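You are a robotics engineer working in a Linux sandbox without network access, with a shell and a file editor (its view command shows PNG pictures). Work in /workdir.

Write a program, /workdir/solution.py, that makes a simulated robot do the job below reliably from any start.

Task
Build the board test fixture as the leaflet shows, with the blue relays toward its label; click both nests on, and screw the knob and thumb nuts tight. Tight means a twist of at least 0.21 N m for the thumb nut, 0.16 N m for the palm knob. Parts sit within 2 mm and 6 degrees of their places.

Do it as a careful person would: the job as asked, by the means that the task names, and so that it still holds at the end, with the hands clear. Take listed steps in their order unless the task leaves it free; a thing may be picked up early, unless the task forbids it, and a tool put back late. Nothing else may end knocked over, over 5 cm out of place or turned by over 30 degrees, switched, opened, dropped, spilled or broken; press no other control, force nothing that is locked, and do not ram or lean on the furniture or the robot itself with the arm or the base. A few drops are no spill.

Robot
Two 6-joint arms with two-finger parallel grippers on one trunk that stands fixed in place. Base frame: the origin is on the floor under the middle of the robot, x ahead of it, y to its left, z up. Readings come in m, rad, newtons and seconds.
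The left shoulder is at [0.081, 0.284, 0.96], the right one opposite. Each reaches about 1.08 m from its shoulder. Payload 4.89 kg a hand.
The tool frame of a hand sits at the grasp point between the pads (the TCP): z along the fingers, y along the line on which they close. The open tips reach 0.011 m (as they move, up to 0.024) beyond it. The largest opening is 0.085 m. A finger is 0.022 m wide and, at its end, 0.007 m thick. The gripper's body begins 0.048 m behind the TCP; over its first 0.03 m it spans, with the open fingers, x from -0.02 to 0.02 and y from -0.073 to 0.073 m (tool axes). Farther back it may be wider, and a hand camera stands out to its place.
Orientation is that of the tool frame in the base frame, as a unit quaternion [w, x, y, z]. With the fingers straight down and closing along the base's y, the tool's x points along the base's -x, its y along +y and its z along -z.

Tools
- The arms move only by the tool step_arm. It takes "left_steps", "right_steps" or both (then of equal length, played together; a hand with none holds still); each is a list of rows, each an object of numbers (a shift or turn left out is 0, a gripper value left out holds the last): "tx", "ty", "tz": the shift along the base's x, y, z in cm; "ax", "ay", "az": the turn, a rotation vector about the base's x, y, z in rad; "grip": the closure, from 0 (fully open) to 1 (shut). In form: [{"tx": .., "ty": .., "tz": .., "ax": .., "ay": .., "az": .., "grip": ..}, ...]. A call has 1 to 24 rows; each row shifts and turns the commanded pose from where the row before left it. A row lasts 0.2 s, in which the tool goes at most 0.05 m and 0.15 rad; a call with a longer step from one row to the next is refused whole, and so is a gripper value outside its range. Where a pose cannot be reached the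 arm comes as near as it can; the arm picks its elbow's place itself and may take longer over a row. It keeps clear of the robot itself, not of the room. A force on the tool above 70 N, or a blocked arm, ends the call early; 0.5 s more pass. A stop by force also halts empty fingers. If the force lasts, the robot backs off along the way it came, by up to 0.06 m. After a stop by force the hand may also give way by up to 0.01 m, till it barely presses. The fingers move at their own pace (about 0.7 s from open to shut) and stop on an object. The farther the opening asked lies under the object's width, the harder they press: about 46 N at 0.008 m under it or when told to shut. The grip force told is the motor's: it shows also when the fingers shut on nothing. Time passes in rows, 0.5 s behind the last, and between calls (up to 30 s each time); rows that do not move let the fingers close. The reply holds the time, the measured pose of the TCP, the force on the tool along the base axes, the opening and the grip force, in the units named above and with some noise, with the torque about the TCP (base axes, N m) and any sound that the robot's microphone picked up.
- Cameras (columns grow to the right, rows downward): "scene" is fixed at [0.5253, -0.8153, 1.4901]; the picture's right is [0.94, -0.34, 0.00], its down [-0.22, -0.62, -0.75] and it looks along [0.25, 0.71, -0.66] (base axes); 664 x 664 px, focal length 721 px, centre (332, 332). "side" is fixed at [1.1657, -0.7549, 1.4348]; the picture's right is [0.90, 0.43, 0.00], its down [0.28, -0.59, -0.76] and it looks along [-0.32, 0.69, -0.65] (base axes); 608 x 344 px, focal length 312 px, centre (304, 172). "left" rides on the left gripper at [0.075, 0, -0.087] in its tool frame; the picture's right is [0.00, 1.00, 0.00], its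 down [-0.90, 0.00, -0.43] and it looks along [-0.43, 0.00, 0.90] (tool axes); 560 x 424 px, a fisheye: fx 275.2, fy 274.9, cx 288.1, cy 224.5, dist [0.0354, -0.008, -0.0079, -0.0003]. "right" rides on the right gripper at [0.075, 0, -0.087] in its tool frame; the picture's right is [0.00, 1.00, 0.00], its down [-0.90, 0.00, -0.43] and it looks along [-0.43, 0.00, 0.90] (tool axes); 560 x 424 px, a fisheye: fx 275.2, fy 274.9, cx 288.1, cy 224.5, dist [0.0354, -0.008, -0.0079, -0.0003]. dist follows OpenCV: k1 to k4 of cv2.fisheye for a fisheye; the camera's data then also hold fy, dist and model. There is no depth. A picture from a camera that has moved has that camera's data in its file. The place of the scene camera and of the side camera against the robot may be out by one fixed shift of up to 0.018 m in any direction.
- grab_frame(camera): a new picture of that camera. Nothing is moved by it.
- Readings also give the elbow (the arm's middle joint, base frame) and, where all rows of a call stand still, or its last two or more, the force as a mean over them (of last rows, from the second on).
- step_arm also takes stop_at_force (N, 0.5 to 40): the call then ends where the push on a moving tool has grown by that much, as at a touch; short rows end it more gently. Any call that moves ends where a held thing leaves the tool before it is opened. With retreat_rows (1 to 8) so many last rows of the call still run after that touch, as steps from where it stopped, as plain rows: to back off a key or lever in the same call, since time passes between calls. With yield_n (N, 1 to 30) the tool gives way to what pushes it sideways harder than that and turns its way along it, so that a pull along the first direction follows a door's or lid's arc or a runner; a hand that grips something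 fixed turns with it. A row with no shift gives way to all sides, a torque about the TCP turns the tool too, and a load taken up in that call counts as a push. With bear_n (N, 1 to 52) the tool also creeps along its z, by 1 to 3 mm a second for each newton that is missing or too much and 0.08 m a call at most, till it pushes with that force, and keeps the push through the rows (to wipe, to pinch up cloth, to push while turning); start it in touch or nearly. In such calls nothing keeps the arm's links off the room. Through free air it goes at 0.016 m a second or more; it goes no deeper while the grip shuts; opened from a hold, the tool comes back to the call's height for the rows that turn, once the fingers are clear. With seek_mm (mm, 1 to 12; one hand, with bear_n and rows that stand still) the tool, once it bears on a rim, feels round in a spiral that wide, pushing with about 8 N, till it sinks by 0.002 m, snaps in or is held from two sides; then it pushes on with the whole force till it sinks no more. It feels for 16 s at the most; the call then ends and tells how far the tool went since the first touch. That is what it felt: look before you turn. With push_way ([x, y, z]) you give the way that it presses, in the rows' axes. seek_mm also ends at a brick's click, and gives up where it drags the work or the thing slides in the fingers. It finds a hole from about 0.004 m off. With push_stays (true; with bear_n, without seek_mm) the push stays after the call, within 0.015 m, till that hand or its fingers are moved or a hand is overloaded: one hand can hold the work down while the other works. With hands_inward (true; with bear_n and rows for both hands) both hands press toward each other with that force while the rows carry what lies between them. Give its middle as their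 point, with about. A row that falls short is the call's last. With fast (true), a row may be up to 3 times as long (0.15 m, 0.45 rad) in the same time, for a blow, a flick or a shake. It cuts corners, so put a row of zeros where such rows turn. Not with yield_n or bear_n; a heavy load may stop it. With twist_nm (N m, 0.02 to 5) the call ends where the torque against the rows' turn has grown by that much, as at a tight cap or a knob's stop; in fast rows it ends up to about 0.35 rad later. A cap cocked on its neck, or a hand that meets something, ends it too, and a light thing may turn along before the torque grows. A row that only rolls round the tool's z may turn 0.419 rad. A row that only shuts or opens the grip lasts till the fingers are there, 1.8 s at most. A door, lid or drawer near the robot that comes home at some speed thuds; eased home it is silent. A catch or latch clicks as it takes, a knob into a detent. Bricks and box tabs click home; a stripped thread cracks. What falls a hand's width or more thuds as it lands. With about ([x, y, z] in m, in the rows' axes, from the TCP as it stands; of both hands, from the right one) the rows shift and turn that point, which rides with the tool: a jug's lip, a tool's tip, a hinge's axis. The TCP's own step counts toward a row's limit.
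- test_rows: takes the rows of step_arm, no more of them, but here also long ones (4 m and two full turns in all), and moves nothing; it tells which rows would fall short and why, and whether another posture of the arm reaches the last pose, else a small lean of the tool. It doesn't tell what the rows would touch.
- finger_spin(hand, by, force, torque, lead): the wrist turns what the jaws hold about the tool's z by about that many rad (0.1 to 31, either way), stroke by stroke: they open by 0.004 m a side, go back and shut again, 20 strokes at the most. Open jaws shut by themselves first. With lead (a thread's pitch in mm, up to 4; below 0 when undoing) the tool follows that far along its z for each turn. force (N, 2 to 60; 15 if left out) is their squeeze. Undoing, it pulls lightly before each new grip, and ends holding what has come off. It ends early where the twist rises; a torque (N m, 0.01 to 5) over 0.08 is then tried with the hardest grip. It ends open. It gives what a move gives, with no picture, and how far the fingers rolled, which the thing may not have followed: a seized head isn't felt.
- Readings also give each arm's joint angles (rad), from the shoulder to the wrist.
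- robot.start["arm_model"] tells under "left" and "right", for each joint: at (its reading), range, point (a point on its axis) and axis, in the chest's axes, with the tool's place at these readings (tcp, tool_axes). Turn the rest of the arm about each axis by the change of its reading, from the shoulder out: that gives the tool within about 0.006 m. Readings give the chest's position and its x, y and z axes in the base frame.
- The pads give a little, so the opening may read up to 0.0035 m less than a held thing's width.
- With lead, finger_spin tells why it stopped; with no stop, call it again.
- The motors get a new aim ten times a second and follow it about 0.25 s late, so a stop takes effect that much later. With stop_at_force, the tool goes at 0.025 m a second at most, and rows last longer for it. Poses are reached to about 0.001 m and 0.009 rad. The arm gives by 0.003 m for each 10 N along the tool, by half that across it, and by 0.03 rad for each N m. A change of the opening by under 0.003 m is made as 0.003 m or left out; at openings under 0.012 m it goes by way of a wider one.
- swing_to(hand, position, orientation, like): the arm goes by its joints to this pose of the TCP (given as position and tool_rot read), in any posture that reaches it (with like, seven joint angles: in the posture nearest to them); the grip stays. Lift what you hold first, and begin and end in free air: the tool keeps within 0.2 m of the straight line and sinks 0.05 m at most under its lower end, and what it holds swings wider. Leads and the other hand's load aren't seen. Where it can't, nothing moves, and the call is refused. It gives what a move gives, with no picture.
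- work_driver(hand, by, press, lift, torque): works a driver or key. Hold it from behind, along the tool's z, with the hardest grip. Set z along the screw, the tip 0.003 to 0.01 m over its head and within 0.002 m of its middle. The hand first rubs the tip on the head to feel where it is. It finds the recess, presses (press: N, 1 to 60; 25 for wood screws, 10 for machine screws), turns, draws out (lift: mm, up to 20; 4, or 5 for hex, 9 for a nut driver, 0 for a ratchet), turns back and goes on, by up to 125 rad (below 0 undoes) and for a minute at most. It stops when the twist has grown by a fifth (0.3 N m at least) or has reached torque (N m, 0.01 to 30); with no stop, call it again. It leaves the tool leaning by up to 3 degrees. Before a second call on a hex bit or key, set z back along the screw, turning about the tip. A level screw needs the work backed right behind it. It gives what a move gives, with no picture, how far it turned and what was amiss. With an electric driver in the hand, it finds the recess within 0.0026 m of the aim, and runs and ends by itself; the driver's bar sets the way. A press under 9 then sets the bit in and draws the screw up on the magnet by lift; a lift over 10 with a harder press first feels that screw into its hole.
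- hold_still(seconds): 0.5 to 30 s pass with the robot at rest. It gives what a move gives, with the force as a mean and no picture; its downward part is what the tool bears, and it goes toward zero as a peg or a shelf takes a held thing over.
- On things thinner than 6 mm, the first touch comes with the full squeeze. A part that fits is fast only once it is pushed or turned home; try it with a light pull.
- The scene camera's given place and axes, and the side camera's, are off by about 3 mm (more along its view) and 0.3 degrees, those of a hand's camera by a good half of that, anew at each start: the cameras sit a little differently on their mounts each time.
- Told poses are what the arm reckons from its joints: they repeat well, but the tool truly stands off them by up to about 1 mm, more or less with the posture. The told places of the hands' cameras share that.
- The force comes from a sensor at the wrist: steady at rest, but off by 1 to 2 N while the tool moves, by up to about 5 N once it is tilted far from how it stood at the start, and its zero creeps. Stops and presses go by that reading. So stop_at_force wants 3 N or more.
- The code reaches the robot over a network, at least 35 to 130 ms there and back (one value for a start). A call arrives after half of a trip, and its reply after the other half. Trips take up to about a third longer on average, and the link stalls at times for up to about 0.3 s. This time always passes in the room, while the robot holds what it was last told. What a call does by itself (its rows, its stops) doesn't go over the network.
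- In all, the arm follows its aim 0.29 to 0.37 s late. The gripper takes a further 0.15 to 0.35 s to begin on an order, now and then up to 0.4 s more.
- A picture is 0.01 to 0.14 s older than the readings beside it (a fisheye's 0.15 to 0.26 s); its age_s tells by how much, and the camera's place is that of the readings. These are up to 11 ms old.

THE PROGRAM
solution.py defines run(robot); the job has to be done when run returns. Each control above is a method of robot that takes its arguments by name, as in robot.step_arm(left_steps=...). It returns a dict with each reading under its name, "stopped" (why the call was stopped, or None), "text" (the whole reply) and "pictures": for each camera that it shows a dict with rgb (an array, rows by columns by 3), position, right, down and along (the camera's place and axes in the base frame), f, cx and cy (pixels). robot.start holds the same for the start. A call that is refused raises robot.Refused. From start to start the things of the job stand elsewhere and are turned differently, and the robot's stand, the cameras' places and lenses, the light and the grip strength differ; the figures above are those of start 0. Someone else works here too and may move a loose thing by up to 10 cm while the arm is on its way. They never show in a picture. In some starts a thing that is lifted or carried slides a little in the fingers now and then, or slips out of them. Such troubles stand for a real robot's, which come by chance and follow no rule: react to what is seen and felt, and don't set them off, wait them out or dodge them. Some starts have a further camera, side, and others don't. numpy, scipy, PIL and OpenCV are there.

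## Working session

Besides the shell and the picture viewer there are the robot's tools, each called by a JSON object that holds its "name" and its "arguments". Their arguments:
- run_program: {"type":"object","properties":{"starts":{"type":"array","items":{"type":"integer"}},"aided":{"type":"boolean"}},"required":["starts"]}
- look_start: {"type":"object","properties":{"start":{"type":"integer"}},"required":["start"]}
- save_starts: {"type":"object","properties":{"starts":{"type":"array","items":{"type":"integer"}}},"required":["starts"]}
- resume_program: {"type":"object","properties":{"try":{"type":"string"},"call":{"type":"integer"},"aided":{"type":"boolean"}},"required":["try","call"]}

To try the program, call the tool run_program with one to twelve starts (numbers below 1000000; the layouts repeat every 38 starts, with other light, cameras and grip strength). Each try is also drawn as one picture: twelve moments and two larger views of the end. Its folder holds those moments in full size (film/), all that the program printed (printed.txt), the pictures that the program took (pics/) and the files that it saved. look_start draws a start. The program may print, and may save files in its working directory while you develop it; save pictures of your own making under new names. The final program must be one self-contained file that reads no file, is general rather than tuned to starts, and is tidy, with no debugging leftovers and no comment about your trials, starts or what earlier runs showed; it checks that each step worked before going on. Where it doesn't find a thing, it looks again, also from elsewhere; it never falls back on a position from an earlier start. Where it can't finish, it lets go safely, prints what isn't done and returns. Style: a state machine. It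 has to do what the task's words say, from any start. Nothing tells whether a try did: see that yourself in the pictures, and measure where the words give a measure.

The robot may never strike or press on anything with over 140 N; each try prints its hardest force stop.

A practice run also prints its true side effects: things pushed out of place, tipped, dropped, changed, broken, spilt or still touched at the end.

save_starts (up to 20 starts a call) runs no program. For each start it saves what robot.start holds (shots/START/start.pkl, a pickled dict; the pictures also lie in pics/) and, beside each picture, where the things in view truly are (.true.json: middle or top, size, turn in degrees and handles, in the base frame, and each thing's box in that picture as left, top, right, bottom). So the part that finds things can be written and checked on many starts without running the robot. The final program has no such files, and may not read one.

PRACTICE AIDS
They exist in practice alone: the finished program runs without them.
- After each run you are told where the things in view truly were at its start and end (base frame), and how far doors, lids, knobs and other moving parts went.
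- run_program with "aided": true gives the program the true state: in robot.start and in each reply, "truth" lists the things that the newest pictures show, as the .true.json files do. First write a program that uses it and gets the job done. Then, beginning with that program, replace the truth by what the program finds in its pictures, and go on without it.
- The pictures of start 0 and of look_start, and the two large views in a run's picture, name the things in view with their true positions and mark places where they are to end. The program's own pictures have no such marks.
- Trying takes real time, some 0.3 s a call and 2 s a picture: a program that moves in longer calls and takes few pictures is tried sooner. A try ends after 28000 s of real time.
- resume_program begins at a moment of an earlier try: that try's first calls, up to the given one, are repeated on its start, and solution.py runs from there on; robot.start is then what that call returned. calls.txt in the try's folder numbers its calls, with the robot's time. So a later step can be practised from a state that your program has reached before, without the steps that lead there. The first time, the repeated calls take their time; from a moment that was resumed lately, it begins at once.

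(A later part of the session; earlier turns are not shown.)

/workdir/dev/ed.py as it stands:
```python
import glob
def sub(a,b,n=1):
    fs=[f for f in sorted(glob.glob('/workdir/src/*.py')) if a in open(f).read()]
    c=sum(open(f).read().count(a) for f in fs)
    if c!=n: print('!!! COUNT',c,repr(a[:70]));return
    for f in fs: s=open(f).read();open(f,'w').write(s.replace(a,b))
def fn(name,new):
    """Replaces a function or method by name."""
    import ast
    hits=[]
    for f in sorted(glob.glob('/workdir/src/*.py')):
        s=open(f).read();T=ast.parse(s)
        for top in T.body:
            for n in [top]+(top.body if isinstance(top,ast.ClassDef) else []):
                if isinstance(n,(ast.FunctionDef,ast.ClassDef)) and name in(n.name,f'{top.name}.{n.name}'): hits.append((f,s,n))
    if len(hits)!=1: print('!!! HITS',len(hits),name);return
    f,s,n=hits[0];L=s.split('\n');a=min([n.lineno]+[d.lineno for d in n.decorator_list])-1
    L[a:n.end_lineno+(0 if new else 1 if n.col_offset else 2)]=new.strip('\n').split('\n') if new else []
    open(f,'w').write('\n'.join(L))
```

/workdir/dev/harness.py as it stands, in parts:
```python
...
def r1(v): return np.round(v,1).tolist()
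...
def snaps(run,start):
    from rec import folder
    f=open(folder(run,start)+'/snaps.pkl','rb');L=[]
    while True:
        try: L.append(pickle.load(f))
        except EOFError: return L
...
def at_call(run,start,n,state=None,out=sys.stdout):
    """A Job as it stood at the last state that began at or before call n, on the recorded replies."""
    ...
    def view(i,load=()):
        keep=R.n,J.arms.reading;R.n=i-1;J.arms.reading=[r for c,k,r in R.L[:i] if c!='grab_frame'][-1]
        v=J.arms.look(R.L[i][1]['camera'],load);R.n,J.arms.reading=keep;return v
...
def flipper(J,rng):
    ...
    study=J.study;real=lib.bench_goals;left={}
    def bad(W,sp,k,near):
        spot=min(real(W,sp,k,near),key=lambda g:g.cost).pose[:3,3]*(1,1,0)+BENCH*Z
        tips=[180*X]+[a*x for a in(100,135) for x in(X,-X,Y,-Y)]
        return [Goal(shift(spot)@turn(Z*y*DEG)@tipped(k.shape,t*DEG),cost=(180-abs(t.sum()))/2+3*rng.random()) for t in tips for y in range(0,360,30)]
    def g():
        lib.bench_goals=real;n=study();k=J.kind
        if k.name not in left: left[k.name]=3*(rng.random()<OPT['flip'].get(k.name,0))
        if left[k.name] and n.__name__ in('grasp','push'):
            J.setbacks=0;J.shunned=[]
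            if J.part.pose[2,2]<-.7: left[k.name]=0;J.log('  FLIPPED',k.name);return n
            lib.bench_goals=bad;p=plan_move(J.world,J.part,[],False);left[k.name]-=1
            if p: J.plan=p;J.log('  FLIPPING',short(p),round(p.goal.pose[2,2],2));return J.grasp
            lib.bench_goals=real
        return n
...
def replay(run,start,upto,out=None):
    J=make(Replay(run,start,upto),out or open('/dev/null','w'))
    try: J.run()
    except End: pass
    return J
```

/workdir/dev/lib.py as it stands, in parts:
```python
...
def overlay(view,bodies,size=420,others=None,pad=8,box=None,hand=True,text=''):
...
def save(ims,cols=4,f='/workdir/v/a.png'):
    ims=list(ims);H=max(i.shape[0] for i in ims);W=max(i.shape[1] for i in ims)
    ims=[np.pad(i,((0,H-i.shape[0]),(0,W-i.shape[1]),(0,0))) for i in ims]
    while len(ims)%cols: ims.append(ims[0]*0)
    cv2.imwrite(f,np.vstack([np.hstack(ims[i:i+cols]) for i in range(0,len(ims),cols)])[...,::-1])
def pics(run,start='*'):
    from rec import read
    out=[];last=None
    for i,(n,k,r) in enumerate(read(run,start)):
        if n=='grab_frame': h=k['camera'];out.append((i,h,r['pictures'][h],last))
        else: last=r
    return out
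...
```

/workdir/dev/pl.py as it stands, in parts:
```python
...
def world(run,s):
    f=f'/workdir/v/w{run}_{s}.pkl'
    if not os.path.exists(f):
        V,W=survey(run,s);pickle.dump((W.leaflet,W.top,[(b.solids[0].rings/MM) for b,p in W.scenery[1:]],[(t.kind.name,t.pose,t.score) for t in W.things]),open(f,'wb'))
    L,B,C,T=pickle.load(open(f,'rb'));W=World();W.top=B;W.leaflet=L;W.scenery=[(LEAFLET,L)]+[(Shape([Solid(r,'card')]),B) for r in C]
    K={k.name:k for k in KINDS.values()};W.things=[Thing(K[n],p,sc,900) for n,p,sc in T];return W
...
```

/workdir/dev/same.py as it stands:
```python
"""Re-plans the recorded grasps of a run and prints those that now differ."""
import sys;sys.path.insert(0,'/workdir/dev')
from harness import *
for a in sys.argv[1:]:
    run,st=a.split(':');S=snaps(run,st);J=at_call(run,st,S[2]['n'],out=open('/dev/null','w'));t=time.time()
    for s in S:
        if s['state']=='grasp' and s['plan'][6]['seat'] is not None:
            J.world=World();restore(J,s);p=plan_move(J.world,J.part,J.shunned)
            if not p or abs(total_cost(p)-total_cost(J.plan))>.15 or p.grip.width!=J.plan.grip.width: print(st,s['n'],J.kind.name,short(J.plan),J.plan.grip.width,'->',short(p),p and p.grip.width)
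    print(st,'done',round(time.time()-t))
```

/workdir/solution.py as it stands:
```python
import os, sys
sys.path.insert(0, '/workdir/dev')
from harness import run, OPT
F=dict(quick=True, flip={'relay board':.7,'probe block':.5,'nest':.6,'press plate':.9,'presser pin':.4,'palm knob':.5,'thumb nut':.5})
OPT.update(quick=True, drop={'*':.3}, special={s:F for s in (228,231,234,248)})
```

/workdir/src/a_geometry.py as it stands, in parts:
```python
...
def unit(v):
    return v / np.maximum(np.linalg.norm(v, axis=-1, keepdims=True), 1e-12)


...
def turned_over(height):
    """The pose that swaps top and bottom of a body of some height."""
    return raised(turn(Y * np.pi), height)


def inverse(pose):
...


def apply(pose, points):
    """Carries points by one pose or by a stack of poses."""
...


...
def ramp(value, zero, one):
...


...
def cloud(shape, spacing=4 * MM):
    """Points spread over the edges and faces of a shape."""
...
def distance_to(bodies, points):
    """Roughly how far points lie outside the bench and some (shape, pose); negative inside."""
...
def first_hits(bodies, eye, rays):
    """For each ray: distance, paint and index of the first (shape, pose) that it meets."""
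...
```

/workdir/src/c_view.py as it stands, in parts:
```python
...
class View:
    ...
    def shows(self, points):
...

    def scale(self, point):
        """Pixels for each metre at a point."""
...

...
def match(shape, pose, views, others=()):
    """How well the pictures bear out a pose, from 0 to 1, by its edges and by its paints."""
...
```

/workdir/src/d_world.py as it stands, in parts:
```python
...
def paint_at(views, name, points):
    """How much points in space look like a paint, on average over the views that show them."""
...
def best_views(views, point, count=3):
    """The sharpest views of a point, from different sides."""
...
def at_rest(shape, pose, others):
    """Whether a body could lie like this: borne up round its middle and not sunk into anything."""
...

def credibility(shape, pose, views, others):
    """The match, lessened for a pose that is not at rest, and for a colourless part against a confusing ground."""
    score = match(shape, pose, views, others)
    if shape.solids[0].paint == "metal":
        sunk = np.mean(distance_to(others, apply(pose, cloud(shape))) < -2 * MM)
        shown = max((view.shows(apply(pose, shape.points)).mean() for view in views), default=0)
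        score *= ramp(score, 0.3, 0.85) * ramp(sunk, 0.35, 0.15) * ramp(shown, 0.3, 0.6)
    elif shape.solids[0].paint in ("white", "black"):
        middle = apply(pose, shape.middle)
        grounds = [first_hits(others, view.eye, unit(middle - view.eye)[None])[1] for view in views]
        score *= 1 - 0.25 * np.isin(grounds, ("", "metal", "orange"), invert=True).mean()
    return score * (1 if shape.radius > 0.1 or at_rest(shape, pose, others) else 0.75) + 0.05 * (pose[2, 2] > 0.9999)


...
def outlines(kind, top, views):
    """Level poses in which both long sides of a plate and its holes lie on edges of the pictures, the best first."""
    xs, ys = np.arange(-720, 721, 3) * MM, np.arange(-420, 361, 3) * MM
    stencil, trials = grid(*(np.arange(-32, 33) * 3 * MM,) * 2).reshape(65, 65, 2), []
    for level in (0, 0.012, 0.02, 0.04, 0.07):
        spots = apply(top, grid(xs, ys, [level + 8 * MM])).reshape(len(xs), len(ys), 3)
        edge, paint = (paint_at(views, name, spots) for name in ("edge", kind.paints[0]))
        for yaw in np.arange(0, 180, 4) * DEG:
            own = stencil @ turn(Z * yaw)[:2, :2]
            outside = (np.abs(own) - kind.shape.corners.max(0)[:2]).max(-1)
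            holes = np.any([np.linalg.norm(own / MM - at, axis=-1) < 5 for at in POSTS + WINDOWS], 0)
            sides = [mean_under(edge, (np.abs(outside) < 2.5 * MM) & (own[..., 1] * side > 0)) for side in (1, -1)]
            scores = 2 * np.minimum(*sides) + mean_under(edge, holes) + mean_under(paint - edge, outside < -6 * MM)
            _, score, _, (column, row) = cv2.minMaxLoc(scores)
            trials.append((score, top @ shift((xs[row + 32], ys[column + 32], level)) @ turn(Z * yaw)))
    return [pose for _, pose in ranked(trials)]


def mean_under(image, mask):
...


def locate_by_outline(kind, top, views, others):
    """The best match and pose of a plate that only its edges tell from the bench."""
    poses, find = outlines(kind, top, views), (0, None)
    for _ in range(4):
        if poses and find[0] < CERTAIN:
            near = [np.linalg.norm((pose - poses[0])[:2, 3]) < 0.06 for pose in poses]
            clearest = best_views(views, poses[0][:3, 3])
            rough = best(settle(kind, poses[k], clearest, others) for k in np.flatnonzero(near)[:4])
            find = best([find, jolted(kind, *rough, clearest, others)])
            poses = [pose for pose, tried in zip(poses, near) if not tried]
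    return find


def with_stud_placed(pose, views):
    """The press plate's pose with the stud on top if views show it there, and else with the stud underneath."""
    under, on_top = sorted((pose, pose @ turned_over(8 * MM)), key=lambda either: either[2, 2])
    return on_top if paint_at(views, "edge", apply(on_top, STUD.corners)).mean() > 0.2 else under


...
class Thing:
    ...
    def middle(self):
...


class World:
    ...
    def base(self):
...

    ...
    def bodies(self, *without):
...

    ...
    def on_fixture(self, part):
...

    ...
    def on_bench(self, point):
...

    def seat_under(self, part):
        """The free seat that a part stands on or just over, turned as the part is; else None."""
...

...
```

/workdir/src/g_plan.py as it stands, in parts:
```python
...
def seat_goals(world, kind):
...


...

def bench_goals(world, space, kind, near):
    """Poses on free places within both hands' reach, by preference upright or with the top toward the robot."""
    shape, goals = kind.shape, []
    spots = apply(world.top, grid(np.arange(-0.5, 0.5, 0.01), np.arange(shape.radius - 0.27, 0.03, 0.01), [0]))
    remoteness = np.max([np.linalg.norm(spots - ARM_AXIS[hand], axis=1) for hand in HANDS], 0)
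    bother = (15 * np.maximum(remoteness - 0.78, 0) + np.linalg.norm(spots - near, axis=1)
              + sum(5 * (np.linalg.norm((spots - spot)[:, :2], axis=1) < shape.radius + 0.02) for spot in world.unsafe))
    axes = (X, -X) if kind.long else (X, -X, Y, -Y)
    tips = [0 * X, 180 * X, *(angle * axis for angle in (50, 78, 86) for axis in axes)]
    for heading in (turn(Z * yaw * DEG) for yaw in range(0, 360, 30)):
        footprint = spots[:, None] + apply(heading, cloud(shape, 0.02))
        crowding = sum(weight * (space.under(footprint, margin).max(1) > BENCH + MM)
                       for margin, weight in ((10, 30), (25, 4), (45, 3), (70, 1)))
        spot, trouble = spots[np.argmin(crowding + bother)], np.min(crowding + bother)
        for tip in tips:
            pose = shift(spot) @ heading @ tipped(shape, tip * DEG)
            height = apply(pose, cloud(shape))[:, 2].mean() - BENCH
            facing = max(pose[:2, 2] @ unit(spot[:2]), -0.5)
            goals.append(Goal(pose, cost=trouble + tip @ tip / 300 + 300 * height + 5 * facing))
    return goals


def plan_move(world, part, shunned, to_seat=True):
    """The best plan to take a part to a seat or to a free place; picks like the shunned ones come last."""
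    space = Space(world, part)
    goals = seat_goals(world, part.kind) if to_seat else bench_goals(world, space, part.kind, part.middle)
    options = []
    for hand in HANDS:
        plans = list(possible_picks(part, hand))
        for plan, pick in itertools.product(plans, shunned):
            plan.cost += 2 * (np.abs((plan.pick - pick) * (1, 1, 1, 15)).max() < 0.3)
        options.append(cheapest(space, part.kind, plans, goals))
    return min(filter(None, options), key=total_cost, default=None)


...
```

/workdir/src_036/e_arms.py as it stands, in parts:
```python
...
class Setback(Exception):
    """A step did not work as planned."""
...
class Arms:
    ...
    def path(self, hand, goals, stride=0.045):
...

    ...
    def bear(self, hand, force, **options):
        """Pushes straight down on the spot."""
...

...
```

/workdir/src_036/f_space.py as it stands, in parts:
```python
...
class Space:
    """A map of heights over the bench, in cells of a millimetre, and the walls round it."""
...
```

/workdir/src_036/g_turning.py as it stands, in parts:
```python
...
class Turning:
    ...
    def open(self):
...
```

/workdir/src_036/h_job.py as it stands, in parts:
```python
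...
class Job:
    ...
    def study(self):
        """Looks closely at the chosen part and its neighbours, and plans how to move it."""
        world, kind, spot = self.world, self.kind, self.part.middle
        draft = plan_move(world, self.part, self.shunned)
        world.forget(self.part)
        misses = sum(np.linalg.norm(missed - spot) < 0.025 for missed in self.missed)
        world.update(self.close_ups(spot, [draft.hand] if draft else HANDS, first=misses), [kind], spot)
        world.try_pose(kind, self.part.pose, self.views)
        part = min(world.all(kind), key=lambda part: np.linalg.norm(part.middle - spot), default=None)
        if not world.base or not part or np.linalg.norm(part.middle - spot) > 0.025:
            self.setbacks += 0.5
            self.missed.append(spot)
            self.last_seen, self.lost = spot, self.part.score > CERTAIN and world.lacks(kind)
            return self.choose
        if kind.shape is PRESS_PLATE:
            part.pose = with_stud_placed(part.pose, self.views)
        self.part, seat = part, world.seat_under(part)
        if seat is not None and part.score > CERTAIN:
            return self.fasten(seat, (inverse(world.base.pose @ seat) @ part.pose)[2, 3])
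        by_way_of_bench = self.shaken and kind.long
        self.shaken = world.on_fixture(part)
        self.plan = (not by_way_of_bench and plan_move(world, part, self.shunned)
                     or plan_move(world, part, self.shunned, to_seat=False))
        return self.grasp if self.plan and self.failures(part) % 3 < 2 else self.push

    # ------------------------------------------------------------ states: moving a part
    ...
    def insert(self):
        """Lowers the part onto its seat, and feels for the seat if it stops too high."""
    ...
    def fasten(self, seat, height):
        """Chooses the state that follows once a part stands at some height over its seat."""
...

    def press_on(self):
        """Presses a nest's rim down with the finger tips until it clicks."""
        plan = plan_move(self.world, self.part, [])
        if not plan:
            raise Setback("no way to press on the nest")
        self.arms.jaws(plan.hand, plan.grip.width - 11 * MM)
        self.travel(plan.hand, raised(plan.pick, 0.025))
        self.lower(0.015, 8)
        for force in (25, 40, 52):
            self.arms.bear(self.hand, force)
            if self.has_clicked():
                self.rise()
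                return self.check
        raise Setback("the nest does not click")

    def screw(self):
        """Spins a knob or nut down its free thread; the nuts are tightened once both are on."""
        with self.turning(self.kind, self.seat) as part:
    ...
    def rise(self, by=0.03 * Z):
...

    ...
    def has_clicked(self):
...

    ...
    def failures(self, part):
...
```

```bash
cd /workdir && cat > /tmp/a.py <<'E'
import sys;sys.path.insert(0,'dev')
from harness import *
import lib
ims=[];K=KINDS[PRESS_PLATE]
for st,n,k in((228,534,2),(228,543,1),(241,624,1),(241,618,1)):
    J=at_call(36,st,n,out=open('/dev/null','w'));W=J.world;W.things=[t for t in W.things if t.kind is not K]
    V=[J.view(i) for i in J.pics(n+1,n+12)[:k]]
    s,p=locate_by_outline(K,W.top,V,W.bodies());B=best_views(V,p[:3,3]) or V;print(st,n,round(s,2),r1(p[:3,3]*1e3),at_rest(K.shape,p,W.bodies()),round(match(K.shape,p,V,W.bodies()),2),[round(v.scale(p[:3,3])) for v in B],W.on_bench(p[:3,3]))
    ims.append(overlay(B[0],[(K.shape,p)],400,W.bodies(),box=(0,0,560,424),text=f'{st}:{n}'))
save(ims,4)
E
python3 /tmp/a.py
```

```text
228 534 0.9 [1175.4, -218.0, 783.5] True 0.9 [548] True
228 543 0.57 [1052.8, -89.4, 754.1] False 0.83 [869] True
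241 624 0.63 [921.5, -228.5, 740.0] True 0.75 [1260] True
241 618 0.55 [919.1, -84.2, 740.0] True 0.74 [1141] True
```

View /workdir/v/a.png

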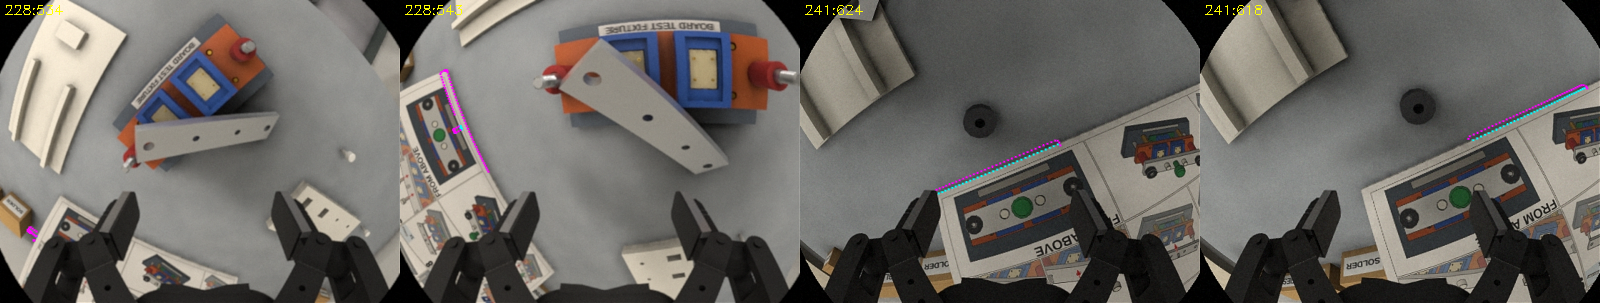

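```bash
cd /workdir && cat > /tmp/e.py <<'E'
import sys;sys.path.insert(0,'dev')
from ed import *
sub('''        sunk = np.mean(distance_to(others, apply(pose, cloud(shape))) < -2 * MM)
        shown = max((view.shows(apply(pose, shape.points)).mean() for view in views), default=0)
        score *= ramp(score, 0.3, 0.85) * ramp(sunk, 0.35, 0.15) * ramp(shown, 0.3, 0.6)
''','''        score *= ramp(score, 0.3, 0.85) * ramp(share_in_sight(shape, pose, views, others), 0.35, 0.65)
''')
sub('''def credibility(''','''def share_in_sight(shape, pose, views, others):
    """The greatest share of a body that one of some views would show."""
    points = apply(pose, cloud(shape, 0.02))
    depths = [first_hits(others, view.eye, unit(points - view.eye))[0] for view in views]
    return max((np.mean(view.shows(points) & (depth > np.linalg.norm(points - view.eye, axis=1) - 5 * MM))
                for view, depth in zip(views, depths)), default=0)


def credibility(''')
sub('''            scores = 2 * np.minimum(*sides) + mean_under(edge, holes) + mean_under(paint - edge, outside < -6 * MM)
''','''            scores = (np.minimum(*sides) + 0.3 * (sum(sides) + mean_under(edge, holes))
                      + mean_under(paint * (1 - edge), outside < -6 * MM))
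''')
sub('''    poses, find = outlines(kind, top, views), (0, None)
''','''    poses = [pose for pose in outlines(kind, top, views) if share_in_sight(kind.shape, pose, views, others) > 0.5]
    find = 0, None
''')
E
python3 /tmp/e.py; time python3 dev/pp.py
```

```text
27:172 878 z754 tilt6 | s0.75 e1 t0 2s
27:172 881 z754 tilt6 | s0.68 e0 t5 2s | s0.70 e1 t175 3s
36:228 543 z788 tilt142 | s0.56 e256 t34 4s | s0.56 e256 t34 6s
36:228 581 z778 tilt153 | s0.51 e201 t37 5s | s0.79 e4 t154 7s
36:241 589 z762 tilt30 | s0.64 e6 t150 6s
36:241 593 z762 tilt30 | s0.35 e254 t0 4s | s0.35 e328 t20 7s
36:241 602 z762 tilt30 | s0.66 e207 t140 6s | s0.35 e360 t31 8s
36:241 609 z762 tilt30 | s0.26 e266 t18 4s | s0.12 e283 t0 3s
36:241 618 z762 tilt30 | s0.27 e273 t9 5s | s0.39 e328 t26 7s
36:241 624 z762 tilt30 | s0.34 e246 t120 5s | s0.36 e265 t123 5s
real	2m53.619s
user	5m25.304s
sys	0m1.219s
```

```bash
cd /workdir && cat > /tmp/e.py <<'E'
import sys;sys.path.insert(0,'dev')
from ed import *
fn('share_in_sight','''
def share_in_sight(shape, pose, views, others):
    """The greatest share of a body that one of some views would show, and not in front of the leaflet."""
    points, shares = apply(pose, cloud(shape, 0.02)), [0]
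    for view in views:
        depth, ground, _ = first_hits(others, view.eye, unit(points - view.eye))
        unhidden = view.shows(points) & (depth > np.linalg.norm(points - view.eye, axis=1) - 5 * MM)
        shares.append(np.mean(unhidden & (ground != "print")))
    return max(shares)
''')
sub('''        if kind.shape is PRESS_PLATE:
            part.pose = with_stud_placed(part.pose, self.views)
        self.part, seat = part, world.seat_under(part)
        if seat is not None and part.score > CERTAIN:
            return self.fasten(seat, (inverse(world.base.pose @ seat) @ part.pose)[2, 3])
        by_way_of_bench = self.shaken and kind.long
        self.shaken = world.on_fixture(part)
        self.plan = (not by_way_of_bench and plan_move(world, part, self.shunned)
                     or plan_move(world, part, self.shunned, to_seat=False))
        return self.grasp if self.plan and self.failures(part) % 3 < 2 else self.push
''','''        part.pose = with_faces_told(kind.shape, part.pose, self.part.pose, self.views)
        self.part, seat = part, world.seat_under(part)
        if seat is not None and part.score > CERTAIN:
            return self.fasten(seat, (inverse(world.base.pose @ seat) @ part.pose)[2, 3])
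        attempt, by_way_of_bench = self.failures(part) % 4, self.shaken and kind.long
        self.shaken = world.on_fixture(part)
        self.plan = (attempt < 2 and not by_way_of_bench and plan_move(world, part, self.shunned)
                     or plan_move(world, part, self.shunned, righting=0.05 if attempt or self.shaken else 1))
        return self.grasp if self.plan and attempt < 3 else self.push
''')
fn('with_stud_placed','''
def with_faces_told(shape, pose, earlier, views):
    """A pose, turned over if the press plate's stud, or the earlier pose of a nest on its edge, calls for it."""
    under, on_top = sorted((pose, pose @ turned_over(shape.middle[2] * 2 if shape is NEST else 8 * MM)),
                           key=lambda either: either[2, 2])
    if shape is PRESS_PLATE:
        return on_top if paint_at(views, "edge", apply(on_top, STUD.corners)).mean() > 0.2 else under
    if shape is NEST and on_top[2, 2] < 0.5:
        return max(under, on_top, key=lambda either: either[:3, 2] @ (earlier + pose / 2)[:3, 2])
    return pose
''')
sub('''def plan_move(world, part, shunned, to_seat=True):
    """The best plan to take a part to a seat or to a free place; picks like the shunned ones come last."""
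    space = Space(world, part)
    goals = seat_goals(world, part.kind) if to_seat else bench_goals(world, space, part.kind, part.middle)
''','''def plan_move(world, part, shunned, righting=None):
    """The best plan to take a part to a seat or, with a weight for righting it, to a free place.

    Picks like the shunned ones come last.
    """
    space = Space(world, part)
    goals = bench_goals(world, space, part.kind, part.middle, righting) if righting else seat_goals(world, part.kind)
''')
sub("def bench_goals(world, space, kind, near):","def bench_goals(world, space, kind, near, righting=1):")
sub("cost=trouble + tip @ tip / 300 + 300 * height + 5 * facing))","cost=trouble + righting * (tip @ tip / 300 + 300 * height + 5 * facing)))")
sub('''        for force in (25, 40, 52):
            self.arms.bear(self.hand, force)
            if self.has_clicked():
                self.rise()
                return self.check
        raise Setback("the nest does not click")
''','''        for force in (25, 40, 52):
            if not self.has_clicked():
                self.arms.bear(self.hand, force)
        self.rise(0.04 * Z)
        if not self.has_clicked():
            self.setbacks += 2
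            raise Setback("the nest does not click")
        return self.check
''')
E
python3 /tmp/e.py; sed -i 's/def bad(W,sp,k,near):/def bad(W,sp,k,near,r=1):/; s/plan_move(J.world,J.part,\[\],False)/plan_move(J.world,J.part,[],1)/' dev/harness.py; grep -n "False\|to_seat" dev/flip.py dev/same.py; cat dev/stub.py; cat dev/build.py
```

```text
dev/flip.py:22:        o.append(f'[{np.arccos(P.pose[2,2].clip(-1,1))/DEG:.0f}]');p=plan_move(W,P,[]) or plan_move(W,P,[],False);o.append(short(p))
import os, sys
sys.path.insert(0, '/workdir/dev')
from harness import run, OPT
import glob
open('/workdir/solution.py','w').write(''.join(open(f).read() for f in sorted(glob.glob('/workdir/src/*.py'))))
```

```bash
cd /workdir && sed -i 's/plan_move(W,P,\[\],False)/plan_move(W,P,[],1)/' dev/flip.py; cat > dev/sv.py <<'E'
"""sv.py RUN...: replays the surveys and compares the finds with the recorded ones."""
import sys;sys.path.insert(0,'/workdir/dev')
from harness import *
import re
from multiprocessing import Pool
def one(a):
    d=[d for d in snaps(*a) if d['state']=='choose'][0];t0=time.process_time()
    J=replay(*a,d['n']);W=J.world
    new=[(t.kind.name,t.pose,t.score) for t in W.things+([J.part] if J.part and J.part not in W.things else [])]
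    lone=lambda A,B:[(x[0],round(float(x[2]),2)) for x in A if not any(y[0]==x[0] and np.linalg.norm((x[1]-y[1])[:2,3])<.005 for y in B)]
    return f"{a[1]} {[(round(float(x[2]),2),round(float(x[1][2,2]))) for x in new if x[0]=='press plate']} +{lone(new,d['things'])} -{lone(d['things'],new)} {time.process_time()-t0:.0f}s"
jobs=[tuple(map(int,re.findall(r'\d+',d))) for r in sys.argv[1:] for d in sorted(glob.glob(f'/workdir/runs/{int(r):03d}_*'))]
with Pool(2) as p: print(' | '.join(p.map(one,jobs)).replace(' +[]','').replace(' -[]',''))
E
nproc; time python3 dev/sv.py 35 36
```

```text
2
191 [(0.68, 1)] 36s | 192 [(0.72, 1)] 32s | 194 [(0.74, 1)] 32s | 195 [(0.82, 1)] 41s | 197 [(0.7, 1)] 41s | 206 [(0.76, 1)] 30s | 210 [(0.71, 1)] 41s | 211 [(0.71, 1)] 35s | 213 [(0.74, 1)] 38s | 214 [(0.72, 1)] +[('tray', 0.9), ('rack', 0.82)] -[('rack', 0.71)] 31s | 215 [(0.7, 1)] 32s | 225 [(0.71, 1)] 32s | 228 [(0.84, 1)] 34s | 231 [(0.7, 1)] 29s | 234 [(0.7, 1)] 30s | 236 [(0.74, 1)] 29s | 238 [(0.71, 1)] 31s | 239 [(0.76, 1)] 29s | 241 [(0.74, 1)] 30s | 243 [(0.72, 1)] 34s | 246 [(0.75, 1)] 33s | 248 [(0.76, 1)] 43s | 254 [(0.75, 1)] 30s | 258 [(0.72, 1)] -[('presser pin', 0.63)] 35s
real	6m52.746s
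user	13m24.419s
sys	0m3.636s
```

```bash
cd /workdir
cp -r src src_037; cp dev/stub.py solution.py; echo "OPT.update(quick=True, drop={'*':.25,'pillar':.12,'nest':.55,'press plate':.8,'probe plate':.3,'thumb nut':.2})" >> solution.py
```

```text
(no output)
```

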